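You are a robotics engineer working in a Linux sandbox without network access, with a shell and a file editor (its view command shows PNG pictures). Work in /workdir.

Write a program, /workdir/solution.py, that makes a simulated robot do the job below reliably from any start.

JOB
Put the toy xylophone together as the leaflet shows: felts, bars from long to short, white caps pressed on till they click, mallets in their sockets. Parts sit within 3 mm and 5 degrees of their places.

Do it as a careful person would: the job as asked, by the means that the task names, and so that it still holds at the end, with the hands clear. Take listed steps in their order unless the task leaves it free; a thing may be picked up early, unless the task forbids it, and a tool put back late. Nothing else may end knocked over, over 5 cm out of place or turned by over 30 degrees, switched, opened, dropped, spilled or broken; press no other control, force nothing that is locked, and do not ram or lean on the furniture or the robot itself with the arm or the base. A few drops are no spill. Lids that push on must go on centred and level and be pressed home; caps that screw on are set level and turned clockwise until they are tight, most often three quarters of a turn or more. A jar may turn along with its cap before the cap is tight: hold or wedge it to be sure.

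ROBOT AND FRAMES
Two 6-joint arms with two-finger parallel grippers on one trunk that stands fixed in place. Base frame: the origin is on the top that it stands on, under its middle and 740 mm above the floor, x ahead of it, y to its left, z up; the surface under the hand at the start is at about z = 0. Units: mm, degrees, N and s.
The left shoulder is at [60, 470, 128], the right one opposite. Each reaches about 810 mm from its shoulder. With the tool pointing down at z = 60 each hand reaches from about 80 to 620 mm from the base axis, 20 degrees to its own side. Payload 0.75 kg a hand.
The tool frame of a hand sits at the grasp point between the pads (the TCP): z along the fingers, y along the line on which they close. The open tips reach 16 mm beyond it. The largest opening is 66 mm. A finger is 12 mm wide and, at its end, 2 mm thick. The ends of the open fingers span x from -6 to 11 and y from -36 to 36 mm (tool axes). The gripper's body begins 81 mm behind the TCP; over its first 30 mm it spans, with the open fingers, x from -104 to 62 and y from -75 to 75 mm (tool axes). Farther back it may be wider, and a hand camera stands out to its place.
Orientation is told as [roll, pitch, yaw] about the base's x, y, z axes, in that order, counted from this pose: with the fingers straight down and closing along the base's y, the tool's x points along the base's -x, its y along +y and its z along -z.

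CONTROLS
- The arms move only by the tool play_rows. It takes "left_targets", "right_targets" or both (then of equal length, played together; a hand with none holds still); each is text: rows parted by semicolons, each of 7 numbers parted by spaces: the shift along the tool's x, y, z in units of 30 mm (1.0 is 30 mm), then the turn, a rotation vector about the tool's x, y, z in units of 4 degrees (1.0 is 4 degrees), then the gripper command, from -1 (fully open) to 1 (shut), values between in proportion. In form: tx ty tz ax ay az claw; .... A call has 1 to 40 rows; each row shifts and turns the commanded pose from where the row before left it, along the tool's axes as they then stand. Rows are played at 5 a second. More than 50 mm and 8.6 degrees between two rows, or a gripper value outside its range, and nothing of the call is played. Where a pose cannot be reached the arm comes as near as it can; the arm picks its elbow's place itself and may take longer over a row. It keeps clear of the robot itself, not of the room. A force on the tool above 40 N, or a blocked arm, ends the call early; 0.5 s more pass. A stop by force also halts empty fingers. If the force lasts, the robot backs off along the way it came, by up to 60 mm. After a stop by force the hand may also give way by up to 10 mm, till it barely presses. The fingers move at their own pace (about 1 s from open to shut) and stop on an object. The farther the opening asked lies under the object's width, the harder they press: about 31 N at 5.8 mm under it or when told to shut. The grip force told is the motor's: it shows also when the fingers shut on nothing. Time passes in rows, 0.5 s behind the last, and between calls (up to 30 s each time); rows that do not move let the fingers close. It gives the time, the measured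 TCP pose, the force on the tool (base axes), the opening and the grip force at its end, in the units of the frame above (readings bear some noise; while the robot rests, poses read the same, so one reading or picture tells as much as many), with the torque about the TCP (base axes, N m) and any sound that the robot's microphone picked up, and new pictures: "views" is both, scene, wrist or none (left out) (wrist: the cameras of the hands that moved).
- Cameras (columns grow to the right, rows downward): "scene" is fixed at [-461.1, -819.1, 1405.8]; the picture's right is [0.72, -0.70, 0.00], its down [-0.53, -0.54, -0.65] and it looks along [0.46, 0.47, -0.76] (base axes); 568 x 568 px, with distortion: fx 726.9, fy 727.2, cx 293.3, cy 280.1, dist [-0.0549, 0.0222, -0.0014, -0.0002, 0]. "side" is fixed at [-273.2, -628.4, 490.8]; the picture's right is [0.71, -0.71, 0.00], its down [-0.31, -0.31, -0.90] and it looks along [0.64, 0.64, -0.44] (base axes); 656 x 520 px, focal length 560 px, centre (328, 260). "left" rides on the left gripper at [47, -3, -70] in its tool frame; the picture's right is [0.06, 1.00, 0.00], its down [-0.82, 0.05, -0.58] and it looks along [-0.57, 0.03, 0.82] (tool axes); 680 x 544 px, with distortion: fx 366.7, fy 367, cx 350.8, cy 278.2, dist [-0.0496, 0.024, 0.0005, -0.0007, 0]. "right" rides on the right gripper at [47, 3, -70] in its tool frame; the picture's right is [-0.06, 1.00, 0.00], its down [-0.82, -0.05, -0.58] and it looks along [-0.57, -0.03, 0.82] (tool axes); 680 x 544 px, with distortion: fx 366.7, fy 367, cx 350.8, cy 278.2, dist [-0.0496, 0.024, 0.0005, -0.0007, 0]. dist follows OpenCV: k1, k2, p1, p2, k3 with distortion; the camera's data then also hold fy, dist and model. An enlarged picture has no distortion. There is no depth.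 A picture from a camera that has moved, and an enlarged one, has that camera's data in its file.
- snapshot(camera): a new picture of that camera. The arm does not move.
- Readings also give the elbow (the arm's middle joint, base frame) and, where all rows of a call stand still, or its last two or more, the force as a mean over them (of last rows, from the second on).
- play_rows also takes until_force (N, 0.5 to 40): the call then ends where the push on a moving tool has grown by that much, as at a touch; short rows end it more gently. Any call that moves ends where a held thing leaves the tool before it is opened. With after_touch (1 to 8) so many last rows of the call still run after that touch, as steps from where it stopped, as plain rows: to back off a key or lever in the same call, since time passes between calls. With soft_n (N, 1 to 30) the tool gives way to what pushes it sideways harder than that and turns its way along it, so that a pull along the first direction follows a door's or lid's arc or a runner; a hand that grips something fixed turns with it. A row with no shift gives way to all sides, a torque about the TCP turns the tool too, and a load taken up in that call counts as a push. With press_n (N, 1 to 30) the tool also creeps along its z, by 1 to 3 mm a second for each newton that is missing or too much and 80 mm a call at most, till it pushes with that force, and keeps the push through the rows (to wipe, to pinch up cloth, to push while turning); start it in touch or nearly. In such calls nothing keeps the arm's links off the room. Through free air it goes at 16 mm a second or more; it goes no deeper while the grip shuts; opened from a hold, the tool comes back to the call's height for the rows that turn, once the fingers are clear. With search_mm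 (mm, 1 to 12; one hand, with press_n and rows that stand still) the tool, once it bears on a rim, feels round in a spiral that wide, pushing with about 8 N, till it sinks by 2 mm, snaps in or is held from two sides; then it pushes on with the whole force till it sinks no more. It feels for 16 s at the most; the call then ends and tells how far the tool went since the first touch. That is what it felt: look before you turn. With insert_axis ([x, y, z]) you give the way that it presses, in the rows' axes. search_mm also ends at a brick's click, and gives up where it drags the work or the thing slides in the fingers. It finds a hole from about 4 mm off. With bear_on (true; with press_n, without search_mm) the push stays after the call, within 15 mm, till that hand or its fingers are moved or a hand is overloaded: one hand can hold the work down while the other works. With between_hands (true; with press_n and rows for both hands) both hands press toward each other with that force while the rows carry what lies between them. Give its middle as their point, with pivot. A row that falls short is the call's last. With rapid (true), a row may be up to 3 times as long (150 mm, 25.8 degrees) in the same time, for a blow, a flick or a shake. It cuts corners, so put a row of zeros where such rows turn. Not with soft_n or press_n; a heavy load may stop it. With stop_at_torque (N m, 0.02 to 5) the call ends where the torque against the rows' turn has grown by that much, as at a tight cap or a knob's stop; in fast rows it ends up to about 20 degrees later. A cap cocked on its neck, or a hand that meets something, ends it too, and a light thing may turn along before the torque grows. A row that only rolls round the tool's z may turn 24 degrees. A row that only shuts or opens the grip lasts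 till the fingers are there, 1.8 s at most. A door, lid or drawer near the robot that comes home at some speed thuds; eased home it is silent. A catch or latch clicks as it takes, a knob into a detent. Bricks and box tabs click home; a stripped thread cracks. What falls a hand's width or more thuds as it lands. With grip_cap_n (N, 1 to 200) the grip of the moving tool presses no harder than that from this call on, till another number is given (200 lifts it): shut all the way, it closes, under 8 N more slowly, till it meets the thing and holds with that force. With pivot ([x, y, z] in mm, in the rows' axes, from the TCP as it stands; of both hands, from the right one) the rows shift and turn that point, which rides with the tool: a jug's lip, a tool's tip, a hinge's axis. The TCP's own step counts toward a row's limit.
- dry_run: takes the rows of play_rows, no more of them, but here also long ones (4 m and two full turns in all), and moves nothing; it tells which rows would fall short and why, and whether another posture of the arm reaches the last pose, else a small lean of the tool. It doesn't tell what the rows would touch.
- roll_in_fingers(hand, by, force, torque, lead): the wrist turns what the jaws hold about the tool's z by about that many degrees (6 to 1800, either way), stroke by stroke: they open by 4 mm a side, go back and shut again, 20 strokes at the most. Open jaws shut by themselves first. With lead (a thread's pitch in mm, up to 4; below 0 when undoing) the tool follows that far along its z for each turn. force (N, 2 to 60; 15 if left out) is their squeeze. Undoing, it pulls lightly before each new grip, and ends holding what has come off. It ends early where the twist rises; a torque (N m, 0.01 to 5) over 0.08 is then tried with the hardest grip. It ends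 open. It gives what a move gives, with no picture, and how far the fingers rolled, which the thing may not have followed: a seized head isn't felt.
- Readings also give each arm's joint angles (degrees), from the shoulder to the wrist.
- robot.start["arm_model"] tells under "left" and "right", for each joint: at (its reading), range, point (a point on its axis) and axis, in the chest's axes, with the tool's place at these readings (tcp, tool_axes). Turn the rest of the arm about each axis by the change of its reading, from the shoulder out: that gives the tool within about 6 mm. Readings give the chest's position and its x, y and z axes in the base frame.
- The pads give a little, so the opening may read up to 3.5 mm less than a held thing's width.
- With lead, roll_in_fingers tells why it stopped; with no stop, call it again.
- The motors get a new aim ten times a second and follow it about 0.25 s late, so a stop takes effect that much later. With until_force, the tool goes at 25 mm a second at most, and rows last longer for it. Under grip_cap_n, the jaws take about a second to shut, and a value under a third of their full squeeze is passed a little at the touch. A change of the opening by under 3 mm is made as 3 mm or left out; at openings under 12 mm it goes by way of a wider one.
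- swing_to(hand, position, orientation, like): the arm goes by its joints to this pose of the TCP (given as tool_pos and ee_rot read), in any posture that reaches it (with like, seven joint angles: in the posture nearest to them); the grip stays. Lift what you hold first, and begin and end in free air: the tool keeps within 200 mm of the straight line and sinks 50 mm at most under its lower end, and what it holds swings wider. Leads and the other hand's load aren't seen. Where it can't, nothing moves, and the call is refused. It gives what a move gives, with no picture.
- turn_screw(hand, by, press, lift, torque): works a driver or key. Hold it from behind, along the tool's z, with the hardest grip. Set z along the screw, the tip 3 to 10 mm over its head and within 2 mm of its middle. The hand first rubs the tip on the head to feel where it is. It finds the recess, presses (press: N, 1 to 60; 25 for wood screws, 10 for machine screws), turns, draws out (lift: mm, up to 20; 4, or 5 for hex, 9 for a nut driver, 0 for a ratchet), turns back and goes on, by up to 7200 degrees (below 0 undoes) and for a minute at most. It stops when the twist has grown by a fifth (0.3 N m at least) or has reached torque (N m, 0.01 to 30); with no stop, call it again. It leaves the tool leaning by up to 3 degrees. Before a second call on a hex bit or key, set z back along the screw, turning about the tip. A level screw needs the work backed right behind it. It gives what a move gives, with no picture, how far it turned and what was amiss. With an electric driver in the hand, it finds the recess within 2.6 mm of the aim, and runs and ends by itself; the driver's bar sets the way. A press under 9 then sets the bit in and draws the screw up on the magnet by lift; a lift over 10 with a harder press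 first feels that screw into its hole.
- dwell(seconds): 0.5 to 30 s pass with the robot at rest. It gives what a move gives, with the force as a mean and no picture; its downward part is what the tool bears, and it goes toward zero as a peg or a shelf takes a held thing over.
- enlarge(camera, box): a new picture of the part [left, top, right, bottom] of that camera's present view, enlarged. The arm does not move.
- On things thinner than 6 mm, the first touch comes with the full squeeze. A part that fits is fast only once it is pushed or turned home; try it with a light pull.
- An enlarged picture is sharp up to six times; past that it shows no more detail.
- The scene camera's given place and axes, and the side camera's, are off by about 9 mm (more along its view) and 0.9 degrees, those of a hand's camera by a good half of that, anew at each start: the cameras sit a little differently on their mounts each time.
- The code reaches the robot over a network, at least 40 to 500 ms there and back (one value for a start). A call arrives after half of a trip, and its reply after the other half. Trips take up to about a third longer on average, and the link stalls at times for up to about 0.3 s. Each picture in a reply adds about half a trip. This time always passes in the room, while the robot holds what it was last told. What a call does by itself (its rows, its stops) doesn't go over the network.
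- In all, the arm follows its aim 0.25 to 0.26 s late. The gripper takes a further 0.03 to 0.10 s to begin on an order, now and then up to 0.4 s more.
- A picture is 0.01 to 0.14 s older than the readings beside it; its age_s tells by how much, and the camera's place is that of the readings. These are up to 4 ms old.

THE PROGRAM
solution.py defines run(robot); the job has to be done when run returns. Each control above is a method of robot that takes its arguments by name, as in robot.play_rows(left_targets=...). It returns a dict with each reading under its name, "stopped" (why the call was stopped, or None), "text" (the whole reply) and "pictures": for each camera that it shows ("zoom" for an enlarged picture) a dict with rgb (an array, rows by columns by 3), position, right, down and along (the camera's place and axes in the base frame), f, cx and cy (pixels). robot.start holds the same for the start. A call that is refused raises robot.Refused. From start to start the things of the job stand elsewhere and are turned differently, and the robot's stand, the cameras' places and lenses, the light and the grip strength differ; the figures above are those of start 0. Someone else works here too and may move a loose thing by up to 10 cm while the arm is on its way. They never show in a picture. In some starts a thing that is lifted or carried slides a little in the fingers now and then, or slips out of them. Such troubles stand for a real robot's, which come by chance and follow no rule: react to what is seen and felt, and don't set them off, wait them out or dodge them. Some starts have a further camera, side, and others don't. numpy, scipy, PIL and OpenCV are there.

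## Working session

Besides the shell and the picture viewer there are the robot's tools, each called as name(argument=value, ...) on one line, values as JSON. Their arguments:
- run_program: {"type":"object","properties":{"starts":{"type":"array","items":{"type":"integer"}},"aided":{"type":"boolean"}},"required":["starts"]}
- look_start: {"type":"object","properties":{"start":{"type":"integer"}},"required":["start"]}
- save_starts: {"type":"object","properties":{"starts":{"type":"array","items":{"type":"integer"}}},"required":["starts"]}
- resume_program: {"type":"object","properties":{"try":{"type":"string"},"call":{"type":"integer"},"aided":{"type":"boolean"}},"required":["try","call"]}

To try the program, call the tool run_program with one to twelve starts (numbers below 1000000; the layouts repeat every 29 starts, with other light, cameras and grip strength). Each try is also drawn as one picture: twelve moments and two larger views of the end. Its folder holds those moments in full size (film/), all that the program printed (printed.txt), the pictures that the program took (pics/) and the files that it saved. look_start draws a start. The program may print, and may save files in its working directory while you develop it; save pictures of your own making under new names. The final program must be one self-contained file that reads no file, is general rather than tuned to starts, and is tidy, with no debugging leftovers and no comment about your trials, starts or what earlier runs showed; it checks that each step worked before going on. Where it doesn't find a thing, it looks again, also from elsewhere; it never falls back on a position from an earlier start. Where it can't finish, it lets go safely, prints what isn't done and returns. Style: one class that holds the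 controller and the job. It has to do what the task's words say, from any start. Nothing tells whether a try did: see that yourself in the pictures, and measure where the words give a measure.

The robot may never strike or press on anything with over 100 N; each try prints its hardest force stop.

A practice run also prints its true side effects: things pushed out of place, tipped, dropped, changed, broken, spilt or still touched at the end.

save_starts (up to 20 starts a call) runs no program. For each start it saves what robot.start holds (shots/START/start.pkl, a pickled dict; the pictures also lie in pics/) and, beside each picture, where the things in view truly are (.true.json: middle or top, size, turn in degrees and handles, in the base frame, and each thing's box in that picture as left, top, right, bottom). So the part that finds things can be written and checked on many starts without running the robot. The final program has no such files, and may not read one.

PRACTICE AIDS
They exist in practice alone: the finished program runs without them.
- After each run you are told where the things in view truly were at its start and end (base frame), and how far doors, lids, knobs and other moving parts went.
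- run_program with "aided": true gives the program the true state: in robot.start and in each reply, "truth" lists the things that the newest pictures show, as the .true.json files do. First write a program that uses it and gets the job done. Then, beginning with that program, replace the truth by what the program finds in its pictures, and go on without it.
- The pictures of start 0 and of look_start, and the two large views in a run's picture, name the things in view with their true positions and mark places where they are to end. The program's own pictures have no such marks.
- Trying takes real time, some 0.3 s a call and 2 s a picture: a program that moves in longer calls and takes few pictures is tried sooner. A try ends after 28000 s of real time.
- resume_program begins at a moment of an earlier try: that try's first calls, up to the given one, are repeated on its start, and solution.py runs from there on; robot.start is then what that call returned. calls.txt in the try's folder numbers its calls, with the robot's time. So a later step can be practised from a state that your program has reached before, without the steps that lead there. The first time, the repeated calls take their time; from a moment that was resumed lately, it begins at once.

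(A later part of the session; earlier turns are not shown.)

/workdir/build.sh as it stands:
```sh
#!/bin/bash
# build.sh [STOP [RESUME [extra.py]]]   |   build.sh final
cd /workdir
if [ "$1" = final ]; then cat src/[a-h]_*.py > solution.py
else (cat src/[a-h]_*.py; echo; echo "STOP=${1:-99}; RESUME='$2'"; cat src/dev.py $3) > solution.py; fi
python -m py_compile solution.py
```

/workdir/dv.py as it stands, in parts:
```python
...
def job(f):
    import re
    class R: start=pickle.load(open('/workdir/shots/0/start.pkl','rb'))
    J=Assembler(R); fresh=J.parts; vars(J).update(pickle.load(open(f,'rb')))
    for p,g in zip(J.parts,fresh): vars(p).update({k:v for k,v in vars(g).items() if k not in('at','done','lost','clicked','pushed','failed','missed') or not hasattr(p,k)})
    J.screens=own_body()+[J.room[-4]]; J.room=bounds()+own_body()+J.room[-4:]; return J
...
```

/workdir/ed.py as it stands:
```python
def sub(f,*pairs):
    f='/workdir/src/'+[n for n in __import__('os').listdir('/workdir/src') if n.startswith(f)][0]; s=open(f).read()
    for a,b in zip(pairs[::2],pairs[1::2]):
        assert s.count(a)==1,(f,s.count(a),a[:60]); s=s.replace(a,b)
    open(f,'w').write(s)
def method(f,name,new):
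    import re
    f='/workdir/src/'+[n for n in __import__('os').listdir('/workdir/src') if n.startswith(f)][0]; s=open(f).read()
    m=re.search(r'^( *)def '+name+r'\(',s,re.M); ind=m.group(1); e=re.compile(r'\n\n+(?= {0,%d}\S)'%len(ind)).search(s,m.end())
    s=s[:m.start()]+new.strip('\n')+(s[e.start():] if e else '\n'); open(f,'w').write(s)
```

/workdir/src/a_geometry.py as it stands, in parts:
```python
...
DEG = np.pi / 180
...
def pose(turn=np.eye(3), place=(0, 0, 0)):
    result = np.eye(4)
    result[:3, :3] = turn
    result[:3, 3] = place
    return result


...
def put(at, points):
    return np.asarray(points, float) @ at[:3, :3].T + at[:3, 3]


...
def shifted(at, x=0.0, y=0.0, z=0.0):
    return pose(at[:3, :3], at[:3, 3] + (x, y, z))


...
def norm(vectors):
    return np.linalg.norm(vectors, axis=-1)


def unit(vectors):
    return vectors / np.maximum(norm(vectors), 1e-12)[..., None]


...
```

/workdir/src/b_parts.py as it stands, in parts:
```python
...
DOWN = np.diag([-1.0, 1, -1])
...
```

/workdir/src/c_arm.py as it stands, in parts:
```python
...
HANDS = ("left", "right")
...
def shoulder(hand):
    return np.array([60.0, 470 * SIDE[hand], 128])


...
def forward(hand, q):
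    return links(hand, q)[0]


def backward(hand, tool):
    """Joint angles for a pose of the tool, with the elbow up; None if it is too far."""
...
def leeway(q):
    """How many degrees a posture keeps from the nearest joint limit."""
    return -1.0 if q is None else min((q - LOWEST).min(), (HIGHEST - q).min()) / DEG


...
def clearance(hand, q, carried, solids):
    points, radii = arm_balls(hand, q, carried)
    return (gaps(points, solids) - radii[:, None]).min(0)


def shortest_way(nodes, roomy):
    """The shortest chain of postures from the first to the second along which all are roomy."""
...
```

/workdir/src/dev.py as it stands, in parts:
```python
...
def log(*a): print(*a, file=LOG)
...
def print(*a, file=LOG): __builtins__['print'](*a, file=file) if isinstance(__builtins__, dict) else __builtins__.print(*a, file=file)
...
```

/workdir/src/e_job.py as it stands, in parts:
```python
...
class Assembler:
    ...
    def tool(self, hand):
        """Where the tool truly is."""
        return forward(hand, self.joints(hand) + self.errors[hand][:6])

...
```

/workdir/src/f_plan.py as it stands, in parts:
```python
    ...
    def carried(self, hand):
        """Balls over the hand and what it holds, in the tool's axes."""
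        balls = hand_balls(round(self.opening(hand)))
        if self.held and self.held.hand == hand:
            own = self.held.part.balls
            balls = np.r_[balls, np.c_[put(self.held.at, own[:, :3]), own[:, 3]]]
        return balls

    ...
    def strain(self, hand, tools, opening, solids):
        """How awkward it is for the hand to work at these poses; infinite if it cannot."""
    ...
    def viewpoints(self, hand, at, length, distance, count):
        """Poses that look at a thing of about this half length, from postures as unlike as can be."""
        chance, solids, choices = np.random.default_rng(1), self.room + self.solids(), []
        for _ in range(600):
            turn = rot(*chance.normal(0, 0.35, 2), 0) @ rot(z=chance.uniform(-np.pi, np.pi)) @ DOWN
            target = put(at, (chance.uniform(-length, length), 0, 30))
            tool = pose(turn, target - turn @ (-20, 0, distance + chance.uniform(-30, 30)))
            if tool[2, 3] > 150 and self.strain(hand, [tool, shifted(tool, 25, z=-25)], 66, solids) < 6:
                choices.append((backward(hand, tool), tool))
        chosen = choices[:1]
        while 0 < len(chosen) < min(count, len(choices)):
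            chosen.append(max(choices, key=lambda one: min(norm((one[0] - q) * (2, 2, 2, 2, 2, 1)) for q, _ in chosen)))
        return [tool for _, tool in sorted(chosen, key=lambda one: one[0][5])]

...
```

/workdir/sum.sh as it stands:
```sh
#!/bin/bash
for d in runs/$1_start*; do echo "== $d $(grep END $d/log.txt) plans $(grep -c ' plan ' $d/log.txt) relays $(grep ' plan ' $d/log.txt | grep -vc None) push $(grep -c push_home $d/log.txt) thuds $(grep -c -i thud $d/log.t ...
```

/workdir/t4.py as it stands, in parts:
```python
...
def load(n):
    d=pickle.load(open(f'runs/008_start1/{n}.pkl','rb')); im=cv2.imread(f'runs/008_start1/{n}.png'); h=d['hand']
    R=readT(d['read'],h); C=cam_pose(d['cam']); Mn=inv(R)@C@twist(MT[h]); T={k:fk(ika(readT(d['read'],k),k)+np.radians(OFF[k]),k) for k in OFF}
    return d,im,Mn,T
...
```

View /workdir/v/m.png

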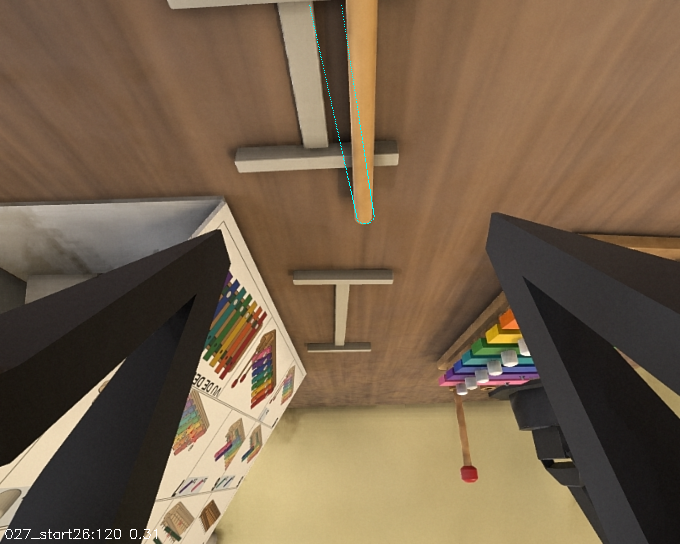

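```bash
cd /workdir && python - <<'E'
from ed import *
method('f_plan','route','''
    def route(self, hand, start, goal):
        """Postures that lead from start to goal with room to spare."""
        balls, solids = self.carried(hand), self.room + self.solids()
        ends = np.minimum(*(clearance(hand, q, balls, solids) for q in (start, goal)))
        chance, detours = np.random.default_rng(0), []
        for q, back, up in product((start, (start + goal) / 2, goal), (0, 70, 160), (40, 100, 180)):
            inward = shifted(forward(hand, q), -back * np.cos(q[0]), -back * np.sin(q[0]), up)
            detours.append(backward(hand, inward))
        for wanted, nearer, count, spread in ((24, 3, 80, 0.22), (10, 6, 0, 0), (10, 6, 300, 0.45)):
            margins = np.minimum(wanted, ends - nearer)

            def roomy(q):
                return (clearance(hand, q, balls, solids) > margins).all()

            detours += [start + (goal - start) * chance.random(6) + chance.normal((0, -0.35, 0, 0, 0, 0), spread)
                        for _ in range(count)]
            detours += [q + chance.normal(0, spread / 2, 6) for q in (start, goal) * (count // 4)]
            way = shortest_way([start, goal] + [q for q in detours if leeway(q) > 8 and q[4] > 0.2 and roomy(q)], roomy)
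            if way:
                return way
        raise RuntimeError("there is no free way")
''')
E
cat > t24.py <<'E'
from dv import *
J=job('runs/027_start2/t0500.pkl'); h='left'
J.reading={k+'_grip_width':66 for k in HANDS}
S=J.room+J.solids(); B=J.carried(h)
goal=backward(h,pose(DOWN,(280,440,300)))
rng=np.random.default_rng(0)
for k in range(4):
    start=J.aim[h]+J.errors[h][:6]+rng.normal(0,.01,6)*(k>0)
    if not k: print(start/DEG, clearance(h,start,B,S)[:8])
    t=time.time()
    try: print([ (q/DEG).round() for q in J.route(h,start,goal)])
    except RuntimeError as e: print(e)
    print(time.time()-t)
E
python t24.py
```

```text
[-136.77  -11.13  123.2    52.     73.62  145.8 ] [154.2   87.18 475.69 102.9  107.3   62.18 548.45 429.34]
[array([-119.,    3.,  118.,   58.,   77.,  146.]), array([-10., -18., 111.,  10., 108.,  -5.]), array([ -8., -24., 100.,   0., 104.,  -8.])]
1.2305243015289307
[array([-118.,    3.,  118.,   57.,   77.,  146.]), array([-10., -18., 111.,  10., 108.,  -5.]), array([ -8., -24., 100.,   0., 104.,  -8.])]
1.2020459175109863
[array([-120.,    3.,  118.,   57.,   77.,  146.]), array([-10., -18., 111.,  10., 108.,  -5.]), array([ -8., -24., 100.,   0., 104.,  -8.])]
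1.1881487369537354
[array([-119.,    4.,  118.,   59.,   77.,  146.]), array([-10., -18., 111.,  10., 108.,  -5.]), array([ -8., -24., 100.,   0., 104.,  -8.])]
1.2083008289337158
```

```bash
cd /workdir && python - <<'E'
from ed import *
sub('f_plan','if tool[2, 3] > 150 and self.strain(hand, [tool, shifted(tool, 25, z=-25)], 66, solids) < 6:','if tool[0, 3] > 40 and tool[2, 3] > 150 and self.strain(hand, [tool, shifted(tool, 25, z=-25)], 66, solids) < 6:')
E
./build.sh && echo ok
```

```text
ok
```

run_program(starts=[30,43,50,53,33,35])

```text
start 30: the program ran to its end; ended at 1087 s after 1110 calls; force stops 0; side effects: none; picture: runs/028_start30/film.png
truly, at the start (base frame, mm): xylophone frame middle [343.0, 26.0, 28.0], turned -94.0 degrees; felt strip middle [459.0, 27.0, 13.0], turned -89.0 degrees; felt strip middle [507.0, 27.0, 13.0], turned -89.0 degrees; red xylophone bar middle [631.0, -299.0, 5.0], turned -47.0 degrees; orange xylophone bar middle [589.0, 480.0, 5.0], turned -117.0 degrees; yellow xylophone bar middle [159.0, -27.0, 5.0], turned -98.0 degrees; green xylophone bar middle [224.0, 313.0, 5.0], turned 160.0 degrees; teal xylophone bar middle [314.0, 483.0, 5.0], turned -39.0 degrees; blue xylophone bar middle [106.0, -258.0, 5.0], turned -119.0 degrees; purple xylophone bar middle [165.0, 112.0, 5.0], turned -172.0 degrees; pink xylophone bar middle [300.0, -326.0, 5.0], turned 86.0 degrees; wooden mallet middle [468.0, -241.0, 15.0], turned 180.0 degrees; wooden mallet middle [512.0, -241.0, 15.0], turned 0.0 degrees; pin cap middle [400.0, 480.0, 7.0], turned -128.0 degrees; pin cap middle [446.0, 202.0, 7.0], turned 172.0 degrees; pin cap middle [223.0, 187.0, 7.0], turned -65.0 degrees
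truly, at the end (base frame, mm): xylophone frame middle [342.0, 27.0, 28.0], turned -94.0 degrees; felt strip middle [303.0, 43.0, 33.0], turned -90.0 degrees; felt strip middle [384.0, 38.0, 33.0], turned -97.0 degrees; red xylophone bar middle [353.0, 174.0, 40.0], turned -4.0 degrees; orange xylophone bar middle [350.0, 136.0, 40.0], turned 176.0 degrees; yellow xylophone bar middle [348.0, 97.0, 40.0], turned -4.0 degrees; green xylophone bar middle [345.0, 60.0, 40.0], turned -4.0 degrees; teal xylophone bar middle [341.0, 21.0, 40.0], turned 176.0 degrees; blue xylophone bar middle [340.0, -16.0, 40.0], turned -4.0 degrees; purple xylophone bar middle [337.0, -55.0, 40.0], turned 176.0 degrees; pink xylophone bar middle [334.0, -92.0, 40.0], turned 176.0 degrees; wooden mallet middle [308.0, -130.0, 89.0], turned 77.0 degrees; wooden mallet middle [356.0, -133.0, 89.0], turned 109.0 degrees; pin cap middle [305.0, 177.0, 53.0], turned 33.0 degrees; pin cap middle [302.0, -51.0, 53.0], turned 19.0 degrees; pin cap middle [301.0, -89.0, 53.0], turned -145.0 degrees
done 20

start 43: the program ran to its end; ended at 1091 s after 851 calls; force stops 0; side effects: none; picture: runs/028_start43/film.png
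truly, at the start (base frame, mm): xylophone frame middle [280.0, -12.0, 28.0], turned -90.0 degrees; felt strip middle [412.0, 10.0, 13.0], turned -87.0 degrees; felt strip middle [459.0, 12.0, 13.0], turned -87.0 degrees; red xylophone bar middle [269.0, -355.0, 5.0], turned -93.0 degrees; orange xylophone bar middle [319.0, 287.0, 5.0], turned -82.0 degrees; yellow xylophone bar middle [172.0, -337.0, 5.0], turned -88.0 degrees; green xylophone bar middle [27.0, 328.0, 5.0], turned 22.0 degrees; teal xylophone bar middle [278.0, 452.0, 5.0], turned -15.0 degrees; blue xylophone bar middle [52.0, -146.0, 5.0], turned -12.0 degrees; purple xylophone bar middle [166.0, 24.0, 5.0], turned -98.0 degrees; pink xylophone bar middle [332.0, -409.0, 5.0], turned -72.0 degrees; wooden mallet middle [420.0, -291.0, 15.0], turned -177.0 degrees; wooden mallet middle [465.0, -288.0, 15.0], turned 3.0 degrees; pin cap middle [457.0, 321.0, 7.0], turned -101.0 degrees; pin cap middle [391.0, 381.0, 7.0], turned -75.0 degrees; pin cap middle [257.0, 316.0, 7.0], turned 24.0 degrees
truly, at the end (base frame, mm): xylophone frame middle [280.0, -12.0, 28.0], turned -90.0 degrees; felt strip middle [240.0, 2.0, 33.0], turned -86.0 degrees; felt strip middle [322.0, 2.0, 33.0], turned -93.0 degrees; red xylophone bar middle [280.0, 136.0, 40.0], turned -180.0 degrees; orange xylophone bar middle [281.0, 98.0, 40.0], turned 0.0 degrees; yellow xylophone bar middle [279.0, 60.0, 40.0], turned 0.0 degrees; green xylophone bar middle [280.0, 21.0, 40.0], turned 0.0 degrees; teal xylophone bar middle [279.0, -17.0, 40.0], turned -180.0 degrees; blue xylophone bar middle [279.0, -56.0, 40.0], turned -180.0 degrees; purple xylophone bar middle [280.0, -93.0, 40.0], turned 180.0 degrees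; pink xylophone bar middle [280.0, -131.0, 40.0], turned 0.0 degrees; wooden mallet middle [420.0, -291.0, 15.0], turned -177.0 degrees; wooden mallet middle [465.0, -288.0, 15.0], turned 3.0 degrees; pin cap middle [457.0, 321.0, 7.0], turned -101.0 degrees; pin cap middle [232.0, 135.0, 53.0], turned -44.0 degrees; pin cap middle [257.0, 316.0, 7.0], turned 24.0 degrees
solution.py:1090: RuntimeWarning: invalid value encountered in arccos
  excess = np.array([np.arccos(-tool[2, 2]) / (28 * DEG), -2 * tool[2, 0], (span - 520) / 40,
done 11

start 50: the program ran to its end; ended at 1140 s after 1085 calls; force stops 0; side effects: none; picture: runs/028_start50/film.png
truly, at the start (base frame, mm): xylophone frame middle [294.0, 29.0, 28.0], turned -90.0 degrees; felt strip middle [430.0, 61.0, 13.0], turned -93.0 degrees; felt strip middle [478.0, 58.0, 13.0], turned -93.0 degrees; red xylophone bar middle [310.0, -251.0, 5.0], turned -89.0 degrees; orange xylophone bar middle [452.0, 519.0, 5.0], turned 10.0 degrees; yellow xylophone bar middle [87.0, 10.0, 5.0], turned -79.0 degrees; green xylophone bar middle [104.0, 275.0, 5.0], turned -93.0 degrees; teal xylophone bar middle [395.0, 325.0, 5.0], turned -127.0 degrees; blue xylophone bar middle [161.0, -256.0, 5.0], turned 105.0 degrees; purple xylophone bar middle [315.0, 377.0, 5.0], turned -89.0 degrees; pink xylophone bar middle [373.0, -265.0, 5.0], turned -92.0 degrees; wooden mallet middle [473.0, -242.0, 15.0], turned 148.0 degrees; wooden mallet middle [510.0, -266.0, 15.0], turned -32.0 degrees; pin cap middle [485.0, 285.0, 7.0], turned -10.0 degrees; pin cap middle [222.0, 228.0, 7.0], turned 139.0 degrees; pin cap middle [500.0, 359.0, 7.0], turned 159.0 degrees
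truly, at the end (base frame, mm): xylophone frame middle [294.0, 28.0, 28.0], turned -90.0 degrees; felt strip middle [255.0, 41.0, 33.0], turned -87.0 degrees; felt strip middle [336.0, 41.0, 33.0], turned -93.0 degrees; red xylophone bar middle [296.0, 175.0, 40.0], turned 179.0 degrees; orange xylophone bar middle [295.0, 137.0, 40.0], turned 0.0 degrees; yellow xylophone bar middle [295.0, 99.0, 40.0], turned 0.0 degrees; green xylophone bar middle [294.0, 61.0, 40.0], turned 180.0 degrees; teal xylophone bar middle [295.0, 23.0, 40.0], turned 0.0 degrees; blue xylophone bar middle [294.0, -14.0, 40.0], turned 180.0 degrees; purple xylophone bar middle [294.0, -53.0, 40.0], turned 0.0 degrees; pink xylophone bar middle [294.0, -91.0, 40.0], turned 180.0 degrees; wooden mallet middle [270.0, -130.0, 89.0], turned 81.0 degrees; wooden mallet middle [317.0, -130.0, 89.0], turned 159.0 degrees; pin cap middle [253.0, 61.0, 53.0], turned -132.0 degrees; pin cap middle [259.0, -53.0, 53.0], turned 156.0 degrees; pin cap middle [249.0, 137.0, 53.0], turned -112.0 degrees
done 20

start 53: the program ran to its end; ended at 1093 s after 1077 calls; force stops 0; side effects: none; picture: runs/028_start53/film.png
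truly, at the start (base frame, mm): xylophone frame middle [281.0, -18.0, 28.0], turned -99.0 degrees; felt strip middle [418.0, -25.0, 13.0], turned -89.0 degrees; felt strip middle [466.0, -24.0, 13.0], turned -89.0 degrees; red xylophone bar middle [258.0, -337.0, 5.0], turned 85.0 degrees; orange xylophone bar middle [316.0, 321.0, 5.0], turned -91.0 degrees; yellow xylophone bar middle [335.0, -310.0, 5.0], turned -67.0 degrees; green xylophone bar middle [221.0, 276.0, 5.0], turned 126.0 degrees; teal xylophone bar middle [373.0, 309.0, 5.0], turned -86.0 degrees; blue xylophone bar middle [49.0, -126.0, 5.0], turned -131.0 degrees; purple xylophone bar middle [47.0, 199.0, 5.0], turned 142.0 degrees; pink xylophone bar middle [493.0, -435.0, 5.0], turned 23.0 degrees; wooden mallet middle [418.0, -291.0, 15.0], turned 180.0 degrees; wooden mallet middle [462.0, -291.0, 15.0], turned 0.0 degrees; pin cap middle [525.0, 357.0, 7.0], turned 123.0 degrees; pin cap middle [364.0, 426.0, 7.0], turned -66.0 degrees; pin cap middle [519.0, 263.0, 7.0], turned -170.0 degrees
truly, at the end (base frame, mm): xylophone frame middle [281.0, -18.0, 28.0], turned -99.0 degrees; felt strip middle [243.0, 2.0, 33.0], turned -96.0 degrees; felt strip middle [323.0, -9.0, 33.0], turned -102.0 degrees; red xylophone bar middle [304.0, 127.0, 40.0], turned -8.0 degrees; orange xylophone bar middle [297.0, 90.0, 40.0], turned 171.0 degrees; yellow xylophone bar middle [292.0, 53.0, 40.0], turned 171.0 degrees; green xylophone bar middle [285.0, 15.0, 40.0], turned -9.0 degrees; teal xylophone bar middle [280.0, -23.0, 40.0], turned 171.0 degrees; blue xylophone bar middle [273.0, -60.0, 40.0], turned 171.0 degrees; purple xylophone bar middle [268.0, -97.0, 40.0], turned -9.0 degrees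; pink xylophone bar middle [262.0, -135.0, 40.0], turned 171.0 degrees; wooden mallet middle [233.0, -171.0, 89.0], turned 89.0 degrees; wooden mallet middle [279.0, -178.0, 89.0], turned 105.0 degrees; pin cap middle [249.0, 59.0, 53.0], turned 86.0 degrees; pin cap middle [256.0, 135.0, 53.0], turned -58.0 degrees; pin cap middle [237.0, -54.0, 53.0], turned -178.0 degrees
done 20

start 33: the program ran to its end; ended at 1252 s after 1292 calls; force stops 0; side effects: none; picture: runs/028_start33/film.png
truly, at the start (base frame, mm): xylophone frame middle [346.0, 121.0, 28.0], turned -91.0 degrees; felt strip middle [455.0, 92.0, 13.0], turned -93.0 degrees; felt strip middle [503.0, 89.0, 13.0], turned -93.0 degrees; red xylophone bar middle [116.0, -267.0, 5.0], turned -59.0 degrees; orange xylophone bar middle [238.0, 394.0, 5.0], turned -98.0 degrees; yellow xylophone bar middle [402.0, -182.0, 5.0], turned -92.0 degrees; green xylophone bar middle [52.0, 232.0, 5.0], turned 90.0 degrees; teal xylophone bar middle [402.0, 433.0, 5.0], turned -83.0 degrees; blue xylophone bar middle [105.0, -48.0, 5.0], turned -99.0 degrees; purple xylophone bar middle [170.0, 145.0, 5.0], turned 14.0 degrees; pink xylophone bar middle [298.0, -230.0, 5.0], turned -91.0 degrees; wooden mallet middle [474.0, -207.0, 15.0], turned 165.0 degrees; wooden mallet middle [517.0, -218.0, 15.0], turned -15.0 degrees; pin cap middle [516.0, 342.0, 7.0], turned 90.0 degrees; pin cap middle [110.0, 216.0, 7.0], turned -172.0 degrees; pin cap middle [479.0, 355.0, 7.0], turned -87.0 degrees
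truly, at the end (base frame, mm): xylophone frame middle [346.0, 120.0, 28.0], turned -91.0 degrees; felt strip middle [307.0, 136.0, 33.0], turned -88.0 degrees; felt strip middle [388.0, 134.0, 33.0], turned -95.0 degrees; red xylophone bar middle [351.0, 268.0, 40.0], turned 179.0 degrees; orange xylophone bar middle [350.0, 230.0, 40.0], turned -1.0 degrees; yellow xylophone bar middle [348.0, 192.0, 40.0], turned -1.0 degrees; green xylophone bar middle [347.0, 153.0, 40.0], turned 178.0 degrees; teal xylophone bar middle [346.0, 115.0, 40.0], turned 179.0 degrees; blue xylophone bar middle [345.0, 78.0, 40.0], turned 179.0 degrees; purple xylophone bar middle [344.0, 40.0, 40.0], turned -2.0 degrees; pink xylophone bar middle [342.0, 1.0, 40.0], turned 178.0 degrees; wooden mallet middle [316.0, -36.0, 89.0], turned 77.0 degrees; wooden mallet middle [366.0, -39.0, 89.0], turned 111.0 degrees; pin cap middle [307.0, 116.0, 53.0], turned 112.0 degrees; pin cap middle [309.0, 40.0, 53.0], turned 134.0 degrees; pin cap middle [306.0, 154.0, 53.0], turned 0.0 degrees
done 20

start 35: the program ran to its end; ended at 1318 s after 1179 calls; force stops 0; side effects: none; picture: runs/028_start35/film.png
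truly, at the start (base frame, mm): xylophone frame middle [324.0, 56.0, 28.0], turned -88.0 degrees; felt strip middle [452.0, 45.0, 13.0], turned -86.0 degrees; felt strip middle [500.0, 49.0, 13.0], turned -86.0 degrees; red xylophone bar middle [303.0, -281.0, 5.0], turned -69.0 degrees; orange xylophone bar middle [332.0, 397.0, 5.0], turned -87.0 degrees; yellow xylophone bar middle [402.0, -247.0, 5.0], turned -82.0 degrees; green xylophone bar middle [212.0, 302.0, 5.0], turned -92.0 degrees; teal xylophone bar middle [416.0, 338.0, 5.0], turned -68.0 degrees; blue xylophone bar middle [120.0, -140.0, 5.0], turned 172.0 degrees; purple xylophone bar middle [118.0, 290.0, 5.0], turned -74.0 degrees; pink xylophone bar middle [120.0, 31.0, 5.0], turned 10.0 degrees; wooden mallet middle [464.0, -227.0, 15.0], turned 180.0 degrees; wooden mallet middle [509.0, -227.0, 15.0], turned 0.0 degrees; pin cap middle [638.0, 351.0, 7.0], turned 91.0 degrees; pin cap middle [479.0, 230.0, 7.0], turned -118.0 degrees; pin cap middle [453.0, 439.0, 7.0], turned 56.0 degrees
truly, at the end (base frame, mm): xylophone frame middle [323.0, 57.0, 28.0], turned -88.0 degrees; felt strip middle [283.0, 68.0, 33.0], turned -85.0 degrees; felt strip middle [364.0, 71.0, 33.0], turned -91.0 degrees; red xylophone bar middle [319.0, 204.0, 40.0], turned -179.0 degrees; orange xylophone bar middle [320.0, 165.0, 40.0], turned -178.0 degrees; yellow xylophone bar middle [321.0, 127.0, 40.0], turned -178.0 degrees; green xylophone bar middle [322.0, 89.0, 40.0], turned -178.0 degrees; teal xylophone bar middle [323.0, 51.0, 40.0], turned -178.0 degrees; blue xylophone bar middle [325.0, 13.0, 40.0], turned -178.0 degrees; purple xylophone bar middle [325.0, -25.0, 40.0], turned -179.0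 degrees; pink xylophone bar middle [327.0, -63.0, 40.0], turned -179.0 degrees; wooden mallet middle [305.0, -103.0, 89.0], turned 83.0 degrees; wooden mallet middle [353.0, -101.0, 89.0], turned 116.0 degrees; pin cap middle [281.0, 88.0, 53.0], turned 1.0 degrees; pin cap middle [291.0, -26.0, 53.0], turned -85.0 degrees; pin cap middle [274.0, 164.0, 53.0], turned 133.0 degrees
done 20
```

```bash
cd /workdir && ./sum.sh 028
```

```text
== runs/028_start30 END call 1110 done 20 plans 25 relays 1 push 1 thuds 0
== runs/028_start33 END call 1292 done 20 plans 23 relays 3 push 8 thuds 0
  pick_out frame [49, 50, 51, 52] True (([345.6, 122.3,   0.9]), ([-0., -0.,  1.]))
TROUBLE cap 2 call 797 pic 98 it does not click
TROUBLE cap 5 call 1016 pic 114 it does not click
== runs/028_start35 END call 1179 done 20 plans 26 relays 2 push 2 thuds 0
TROUBLE cap 8 call 1024 pic 116 it does not click
TROUBLE mallet 1 call 1053 pic 118 it is not where it was
  pick_out mallet 1 [119, 120, 121, 122] True (([ 473.4, -205.3,   14.3]), ([-0. ,  0.3,  1. ]))
TROUBLE mallet 2 call 1118 pic 127 it is not where it was
  pick_out mallet 2 [128, 129, 130, 131] True (([ 516.1, -204.5,   15.4]), ([-0. , -0.3,  1. ]))
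== runs/028_start43 END call 851 done 11 plans 15 relays 3 push 0 thuds 0
TROUBLE yellow bar call 363 pic 59 neither hand can bring it to its place
  pick_out yellow bar [60, 61, 62, 63] True (([ 172.1, -335.3,    0.3]), ([-0. , -0.1,  1. ]))
TROUBLE yellow bar call 397 pic 63 neither hand can bring it to its place
  pick_out yellow bar [64, 65, 66, 67] True (([ 171.6, -335. ,    3.7]), ([-0.,  0.,  1.]))
TROUBLE cap 2 call 733 pic 96 neither hand can bring it to its place
  pick_out cap 2 [97, 98, 99, 100] True (([658.4, 362. ,   3.6]), ([0., 0., 1.]))
TROUBLE cap 2 call 750 pic 100 neither hand can bring it to its place
  pick_out cap 2 [101, 102, 103, 104] True (([658.3, 360.9,   2.7]), ([0., 0., 1.]))
== runs/028_start50 END call 1085 done 20 plans 22 relays 2 push 0 thuds 0
== runs/028_start53 END call 1077 done 20 plans 22 relays 1 push 0 thuds 0
```

```bash
cd /workdir && cat t20.py t22.py; python t22.py 028 2>&1 | tail -60 | cut -c1-170
```

```text
from dv import *
import sys
def why(J,hand,tools,opening,solids):
    if tools[0][2,2]>-np.cos(72*DEG): return 'lean'
    Q=[backward(hand,t) for t in tools]
    if any(q is None for q in Q): return 'far'
    if min(map(leeway,Q))<4: return 'limit'
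    if max(norm(links(hand,q)[2]-shoulder(hand)) for q in Q)>598: return 'span'
    if min(q[4] for q in Q)<10*DEG: return 'wrist'
    if np.ptp(Q,axis=0).max()>1: return 'ptp'
    for k,q in enumerate(Q):
        r=clearance(hand,q,hand_balls(opening),solids)
        if r.min()<0: return 'hit%d(%d) %.0f'%(r.argmin(),k,r.min())
    return 'ok %.1f'%J.strain(hand,tools,opening,solids)
if sys.argv[1].isdigit():
    class R: start=pickle.load(open('shots/0/start.pkl','rb'))
    J=Assembler(R); A,at=calsurvey(int(sys.argv[1])); J.frame.at=at; J.find_parts(A,J.map_room(A))
else: J=job(sys.argv[1])
for q in J.parts[:int(sys.argv[2])]: q.done=True
p=J.parts[int(sys.argv[2])]; solids=J.room+J.solids(p); print(p.name,p.at[:3,3],heading(p.at)/DEG,len(J.room),len(solids))
for picking,at in ((True,p.at),):
  for h in HANDS:
    out=[]
    for g in p.grasps:
        W=[]
        for t in p.turns:
            T=at@t@g
            if abs(T[2,1])<.14: W.append(why(J,h,[shifted(T,z=1.5),shifted(T,z=HOVER),T@flat(z=-LOOK_BACK) if picking else shifted(T,z=p.entry+HOVER+20)],p.width+GAPE if picking else p.width+8,solids))
        hits=sorted([w for w in W if w[:3]=='hit'],key=lambda w:-float(w.split()[1])); ok=sorted(w for w in W if w[:2]=='ok')
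        out.append(','.join(ok[:1] or (hits[:2]+sorted(set(w for w in W if w[:3]!='hit')))))
    print(picking,h,' | '.join(out))
import re,glob,numpy as np,sys
for f in sorted(sum([glob.glob(f'runs/{a}_start*/log.txt') for a in sys.argv[1:]],[])):
    t=open(f).read(); out=[]
    for m in re.finditer(r"(EXTRA[^\n]*snap[^\n]*\n)?   glide \w+ [^\n]*entry (12|14) end (\S+)[^\n]*\n +z +\[([^\]]*)\]\n +lag \[([^\]]*)\]\n.*\n +Fz \[([^\]]*)\]",t):
        lag=np.array(m[5].split(),float); F=np.array(m[6].split(),float)
        out.append('%s%s%s/%.0f/%.0f'%('P' if m[2]=='14' else '','+' if m[1] else 'x',m[3],lag.max()-lag[-1],F.max()))
    if out: print(f[5:-8],' '.join(out))
028_start30 +3.2/5/15 +2.7/7/20 +3.2/4/12 +3.4/10/21 +3.2/13/22 +4.0/13/19 +1.8/11/21 x2.5/24/21 P+3.9/10/20
028_start33 x0.3/0/18 P+2.5/6/24 x0.0/0/18 Px2.3/15/37 P+2.7/6/19 x0.4/0/18 P+2.8/7/21 x0.1/0/18 P+2.8/8/21 x0.3/0/17 Px2.1/18/34 P+2.9/12/22 +4.1/7/16 x-0.5/0/16 P+2.6/8
028_start35 +3.9/5/17 +5.0/11/23 +6.7/7/17 +3.2/15/23 +5.2/4/12 x1.5/22/22 Px3.9/27/36 P+4.2/13/23
028_start43 +3.5/5/16
028_start50 +2.2/4/15 +1.6/11/26 +3.9/8/20 +3.7/9/19 +1.3/12/24 +2.8/9/18 +4.7/18/21 +3.6/16/19
028_start53 +3.2/8/24 +5.4/10/20 +2.7/9/24 +3.4/9/20 +3.0/14/24 +4.6/9/17 +3.7/20/22 +3.4/5/16
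```

```bash
cd /workdir && grep "^survey" runs/028_start43/log.txt | sed 's/array//g; s/np.float64//g' | cut -c330-900; python t20.py runs/028_start43/t0733.pkl 11 2>&1 | tail -30
```

```text
bar', '', ([ 332., -408.])), ('cap 1', '', ([392., 384.])), ('cap 2', '', ([656., 362.])), ('cap 3', '', ([424., 340.])), ('cap 4', '', ([456., 324.])), ('cap 5', '', ([258., 318.])), ('cap 6', '', ([498., 300.])), ('cap 7', '', ([174., 298.])), ('cap 8', '', ([368.,  74.])), ('mallet 1', '', ([ 420., -268.])), ('mallet 2', '', ([ 464., -264.]))] 642.0 568.0
cap 2 [656. 362.   7.] 0.0 11 53
True left hit8(0) -17,hit8(0) -20,far | hit8(0) -21,hit8(0) -26,far,wrist | hit8(0) -62,hit8(0) -65,far | hit8(0) -89,hit8(0) -97,far,span | far | hit8(0) -52,hit8(0) -52,far,limit,span | hit8(0) -27,hit8(0) -27,far,limit | hit8(0) -18,hit8(0) -21,far,wrist | hit0(0) -40,hit0(0) -40,far | lean | lean
True right far | far | far | far | far | far | far | far | far | lean | lean
```

```bash
cd /workdir && grep -n "pushed" src/[a-h]*.py | cut -c1-140; awk '/PART 11 /,/PART 12 /' runs/028_start33/log.txt | tail -n +14 | grep -v "fit.*frame" | cut -c1-170; grep -h "^survey" runs/02[78]*/log.txt | awk '{print $(NF-1), $NF}' | tr '\n' ';'; python vw.py 0.6 2 028_start43:97 028_start43:99
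```

```text
src/b_parts.py:48:                at=None, level=9.0, lost=True, clicked=False, pushed=False, done=False, failed=[], missed=[], **more)
src/dev.py:89:            for p, f in zip(self.parts, fresh): vars(p).update({k: v for k, v in vars(f).items() if k not in ('at', 'done', 'l
src/g_steps.py:197:        if not self.seated(part, part.at) or part.pushed:
src/g_steps.py:198:            way, part.pushed = self.fetch(part), False
   glide left [301.9 227.9  70.1] entry 9 end 0.1 miss [-0.2 -0.3] ang [ 0.07  0.01 -0.06] q [-45.4   4.7 113.6   0.1  62.7  29.3]
      z  [28.9 23.5 18.1 14.5 12.   9.8  8.4  6.5  4.1  2.1  0.1]
      lag [-2.  -1.4 -1.  -0.9 -1.2 -1.4 -0.8 -0.7 -1.1 -1.1 -1.1]
      xy [1.6 0.9 0.8 0.1 0.5 0.3 0.4 0.3 0.3 0.5 0.1]
      Fz [2.8 5.3 4.1 4.5 4.3 4.3 4.5 4.6 4.1 4.5 3.4]
   glide left [301.9 227.9  65.6] entry 12 end 0.0 miss [ 0.1 -0.6] ang [-0.03 -0.01 -0.07] q [-45.3   5.6 114.4   0.1  60.9  29.3]
      z  [3.9 2.7 1.4 0. ]
      lag [2.  3.6 4.6 4.6]
      xy [0.6 0.8 1.2 1.4]
      Fz [13.5 16.2 17.9 16.7]
   767 play_rows claw 0.30 w 23.0 F [0.8, -0.3, 0.4] [302.3 226.9  65.9]
   771 play_rows claw -1.00 w 66.1 F [2.0, -2.3, -4.5] [301.9 227.2 141.2]
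   fit 97 part  3 share 0.84 n 97 d [ 0.2 -0.1 -0.2] [-1.2  0.   2. ] sd [0.98 1.17 1.49 0.34 0.15 1.32]
  check cap 2 True False
  push_home cap 2
   775 play_rows claw 1.00 w 0.0 F [0.9, -1.5, 4.5] [299.4 228.8 115.2]
   glide left [299.6 228.2  72.3] entry 14 end 2.3 miss [-0. -0.] ang [-0.15 -0.06  0.11] q [-45.    2.8 114.4  -0.9  62.1  74.9]
      z  [36.6 30.4 24.7 20.2 17.9 15.9 13.9 11.7  9.6  6.9  4.9  3.8  3.4  2.6  2.5  2.5  2.4  2.4  2.3]
      lag [-0.6 -0.9 -0.6 -0.8 -0.7 -0.7 -0.6 -0.8 -0.9 -1.6 -0.8  1.3  3.6  5.3  7.5  9.7 11.7 13.9 -0.7]
      xy [0.5 0.7 0.4 0.2 0.3 0.2 0.  0.2 0.4 0.5 0.7 1.6 2.3 2.1 2.1 2.2 2.3 2.3 0.5]
      Fz [ 4.5  4.5  3.9  5.3  5.2  3.9  4.5  4.4  5.1  3.8  5.2 11.4 14.7 17.6 21.9 29.1 32.5 37.3  6.1]
   797 play_rows claw -1.00 w 65.8 F [1.8, -0.8, -5.9] [298.7 227.9 134.9]
TROUBLE cap 2 call 797 pic 98 it does not click
cap 2: it does not click
  recover False 65.8 [298.7 227.9 134.9]
   798 play_rows claw -1.00 w 65.8 F [0.6, -1.2, -6.2] [298.7 227.9 134.9]
   800 play_rows claw -1.00 w 65.8 F [1.7, -0.5, -6.2] [298.8 228.6 166.3]
  push_home cap 2
   803 play_rows claw 1.00 w 0.0 F [0.7, -1.0, 1.6] [303.9 229.5 114.2]
   EXTRA 817 {'heard': 'snap'}
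   glide left [304.2 229.3  72.4] entry 14 end 2.7 miss [0.  0.1] ang [-0.24  0.   -0.1 ] q [-44.3   3.2 114.   -1.   62.1 -14.2]
      z  [35.4 29.3 23.4 19.9 17.1 14.6 13.6 11.1  9.6  7.1  4.4  2.6  2.6  2.6  2.7]
      lag [-0.8 -0.9 -0.8 -0.6 -1.  -1.5 -0.5 -1.  -0.5 -1.  -0.9  0.2  2.4  4.7 -0.9]
      xy [0.6 0.4 0.5 0.5 0.5 0.5 0.1 0.4 0.4 0.1 0.2 0.4 0.8 1.6 1.3]
      Fz [ 4.3  4.1  4.3  4.4  3.8  4.2  4.4  4.3  4.4  3.9  4.7  5.9 10.4 19.3  3.7]
   821 play_rows claw -1.00 w 65.5 F [1.7, -0.2, -5.3] [304.9 229.4 135.1]
PART 12 cap 3 call 821 t 809.9 23:00:48
646.0 570.0;700.0 616.0;714.0 620.0;718.0 664.0;712.0 622.0;642.0 568.0;732.0 618.0;690.0 570.0;
```

View /workdir/v/m.png

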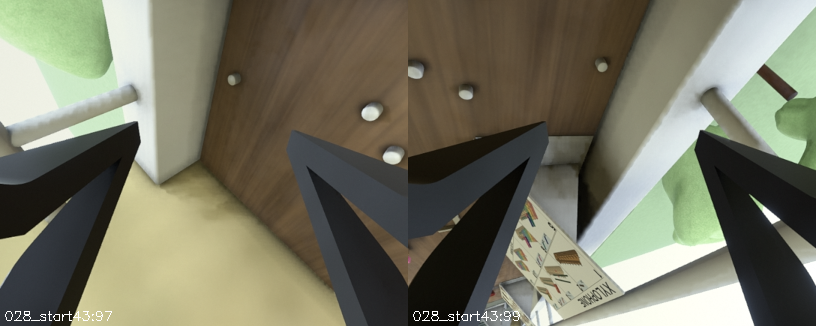

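```bash
cd /workdir && cat > t25.py <<'E'
from dv import *
import re,sys
rows=[]
for d in sorted(sum([glob.glob(f'runs/{a}_start*') for a in sys.argv[1:]],[])):
    snaps=[int(m) for m in re.findall(r"EXTRA (\d+) [^\n]*snap",open(d+'/log.txt').read())]
    for f in sorted(glob.glob(d+'/g*.pkl')):
        hand,goal,entry,lead,err,T=pickle.load(open(f,'rb')); n=int(f[-8:-4])
        if entry not in(12,14) or len(T)<3: continue
        F=np.array([t[3] for t in T]); k=F[:,2].argmax(); E=np.array([put(t[0],lead)-put(goal,lead) for t in T])
        r=unit(goal[:2,3]-shoulder(hand)[:2]); R=np.array([r,(-r[1],r[0])])
        C=np.array([put(forward(hand,t[1]+err[:6]),lead)-put(goal,lead) for t in T]); j=0 if entry==12 else max(0,np.argmax(F[:,2]>8)-2)
        lean=R@goal[:2,2]
        rows.append(np.r_[entry,any(n-3<=s<=n for s in snaps),norm(goal[:2,3]-shoulder(hand)[:2]),lean,F[k,2],R@F[k,:2],R@(E[k]-E[j])[:2],(E-C)[k,2]-(E-C)[j,2],R@((C-E)[k]-(C-E)[j])[:2]])
A=np.array(rows); np.set_printoptions(precision=1)
print('entry snap reach lean(r,t) Fz Fr Ft drift(r,t) dlag cmd-tool(r,t)'); print(A[A[:,0]==14]); B=A[A[:,0]==12]; print(len(B),'mean',B.mean(0),'\nsd',B.std(0)); print(B[B[:,1]==0])
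E
python t25.py 024 027 028
```

```text
entry snap reach lean(r,t) Fz Fr Ft drift(r,t) dlag cmd-tool(r,t)
[[ 14.    1.  347.6  -0.   -0.   18.6  -1.7   0.5   1.8   0.    6.4  -2.2  -0.2]
 [ 14.    1.  383.7  -0.    0.   20.2   1.2   0.2   2.6  -0.4   8.8  -4.1   0.3]
 [ 14.    1.  420.2   0.   -0.   21.3   0.8  -0.1   1.9  -0.1  10.2  -3.5  -0.7]
 [ 14.    1.  479.9   0.    0.   21.9   4.9  -0.    1.6   0.1  14.6  -5.3   0.5]
 [ 14.    0.  457.    0.    0.   34.9  -1.7   0.3   2.2   0.4  22.1  -6.3  -0.3]
 [ 14.    1.  455.7   0.   -0.   18.8   2.3  -1.2   1.4   0.2   9.9  -3.   -0.2]
 [ 14.    1.  460.    0.   -0.   19.7   0.6   0.2   1.2   0.4  10.5  -2.5   0.6]
 [ 14.    1.  316.1  -0.   -0.   23.9  -4.4  -0.4   0.3  -0.1   5.9  -0.1  -0.1]
 [ 14.    0.  340.4  -0.   -0.   37.3  -3.1  -0.3   1.8  -0.1  15.5  -5.9   0.1]
 [ 14.    1.  342.9   0.   -0.   19.3   1.4  -1.1   1.3   0.1   5.6  -1.8  -0.1]
 [ 14.    1.  371.4   0.   -0.   20.9  -2.1   0.4   0.1   0.4   6.9  -0.7  -1. ]
 [ 14.    1.  399.   -0.    0.   20.9  -0.8  -0.4   1.2  -0.2   8.4  -2.1   0.6]
 [ 14.    0.  430.   -0.   -0.   33.8  -4.1   0.5   1.1  -0.1  18.6  -4.    0.1]
 [ 14.    1.  433.4   0.    0.   22.2   1.    0.3   2.3  -0.3  12.3  -4.    0.7]
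 [ 14.    1.  492.6   0.   -0.   16.1   2.1   0.3   0.2   0.3   6.5  -0.5  -0.7]
 [ 14.    0.  473.2  -0.   -0.   35.8   5.8  -0.2   1.6   0.2  26.6  -9.7   1.6]
 [ 14.    1.  476.1   0.   -0.   23.3   0.6  -0.1   1.4   0.   14.1  -2.7   0.2]]
93 mean [ 12.    0.8 472.    0.1   0.   18.9  -1.7   0.    0.5  -0.    8.   -1.6  -0.1] 
sd [ 0.   0.4 73.4  0.1  0.1  3.1  3.1  0.8  0.9  0.7  5.8  2.4  1.5]
[[ 12.    0.  346.6   0.   -0.   18.4  -4.5  -0.6   0.5  -0.6   3.8  -1.    1. ]
 [ 12.    0.  381.9   0.   -0.   20.   -1.7   0.3   1.6  -0.9   6.8  -3.3   1.5]
 [ 12.    0.  423.9  -0.   -0.   21.3   2.    0.1   1.1  -0.2   8.6  -4.2  -0.2]
 [ 12.    0.  558.2   0.5  -0.1  22.2   7.7   1.5   3.3  -0.3  26.4 -13.9  -2.2]
 [ 12.    0.  594.3   0.5  -0.1  21.2   6.5   0.4   3.1  -0.6  29.1 -12.6   2.4]
 [ 12.    0.  453.4   0.    0.   19.2   4.    1.    2.2   0.3   9.5  -5.5  -1.4]
 [ 12.    0.  602.9   0.5  -0.1  20.9  -6.7  -0.2   2.1  -0.4  21.1  -5.1   0.9]
 [ 12.    0.  312.2   0.   -0.   17.9  -1.8  -1.    0.4  -0.2   1.7  -0.9   0.5]
 [ 12.    0.  342.2  -0.    0.   17.9  -1.2  -1.3   0.6   0.1   2.5  -1.    0.1]
 [ 12.    0.  367.6   0.    0.   18.3  -0.9  -0.6   0.5  -0.    3.7  -1.3   0.1]
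 [ 12.    0.  399.1  -0.    0.   17.8  -2.4   0.    0.2   0.    4.1  -0.7   0.1]
 [ 12.    0.  427.5   0.    0.   17.   -0.7   0.4   1.7   0.6   5.2  -2.5  -0.5]
 [ 12.    0.  493.1   0.    0.   16.1   1.4   0.    1.3  -0.1   6.3  -2.3   0.3]
 [ 12.    0.  577.8   0.2  -0.1  22.5   0.    0.5   2.2  -0.7  19.5  -5.1   4. ]]
```

```bash
cd /workdir && grep -h -B1 "entry 14" runs/02[478]*/log.txt | awk '/snap/{s=1;next} /glide/{gsub(/\]/,""); printf "%s q6=%s; ", (s?"snap":"NONE"), $NF; s=0}'; echo; grep -h -B1 "entry 12" runs/028_start33/log.txt | awk '/snap/{s=1;next} /glide/{gsub(/\]/,""); printf "%s q6=%s; ", (s?"snap":"NONE"), $NF; s=0}'; grep -m3 "claw 1.00 w 1" runs/028_start33/log.txt; grep -B4 "TROUBLE mallet" runs/028_start35/log.txt | cut -c1-150
```

```text
snap q6=-102.; snap q6=-104.3; snap q6=-105.4; snap q6=-159.3; NONE q6=77.4; snap q6=-101.2; snap q6=1.8; snap q6=-9.6; NONE q6=74.9; snap q6=-14.2; snap q6=11.4; snap q6=-81.8; NONE q6=94.5; snap q6=-25.; snap q6=149.7; NONE q6=86.1; snap q6=-3.3; 
NONE q6=-98.2; NONE q6=29.3; NONE q6=99.1; NONE q6=80.4; NONE q6=138.; snap q6=-87.5; NONE q6=149.2; snap q6=138.7;    123 play_rows claw 1.00 w 15.1 F [-1.3, 0.9, 2.8] [452.9  99.2  26.6]
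   164 play_rows claw 1.00 w 15.1 F [3.7, -2.0, 3.1] [502.2 126.8  24.1]
   681 play_rows claw 1.00 w 13.2 F [2.0, 0.5, 5.7] [414.6 542.3  22. ]
PART 18 mallet 1 call 1050 t 1162.8 23:12:38
  plan mallet 1 right cost 8.3 lean 28 at [ 476. -198.   15.] stop None
   fit 118 part  3 share 0.29 n 87 d [ 0.  -0.1  5.8] [ 5.5 -0.8 -0.3] sd [0.4  0.4  0.15 1.51 0.15 0.92]
   fit 118 part  4 share 0.29 n 86 d [ 0.  -0.   5.8] [ 5.5 -1.  -0.3] sd [0.4  0.4  0.15 1.52 0.15 0.92]
TROUBLE mallet 1 call 1053 pic 118 it is not where it was
--
PART 19 mallet 2 call 1115 t 1239.7 23:14:48
  plan mallet 2 right cost 8.3 lean 28 at [ 524. -202.   15.] stop None
   fit 127 part  3 share 0.47 n 152 d [-0.  -0.  -0.5] [-0.  -0.5 -0.1] sd [0.4  0.4  0.12 5.99 0.09 0.94]
   fit 127 part  4 share 0.30 n 97 d [ 0.  -0.1  6.3] [ 1.8 -5.8  0. ] sd [0.4  0.4  0.14 1.57 0.14 0.9 ]
TROUBLE mallet 2 call 1118 pic 127 it is not where it was
```

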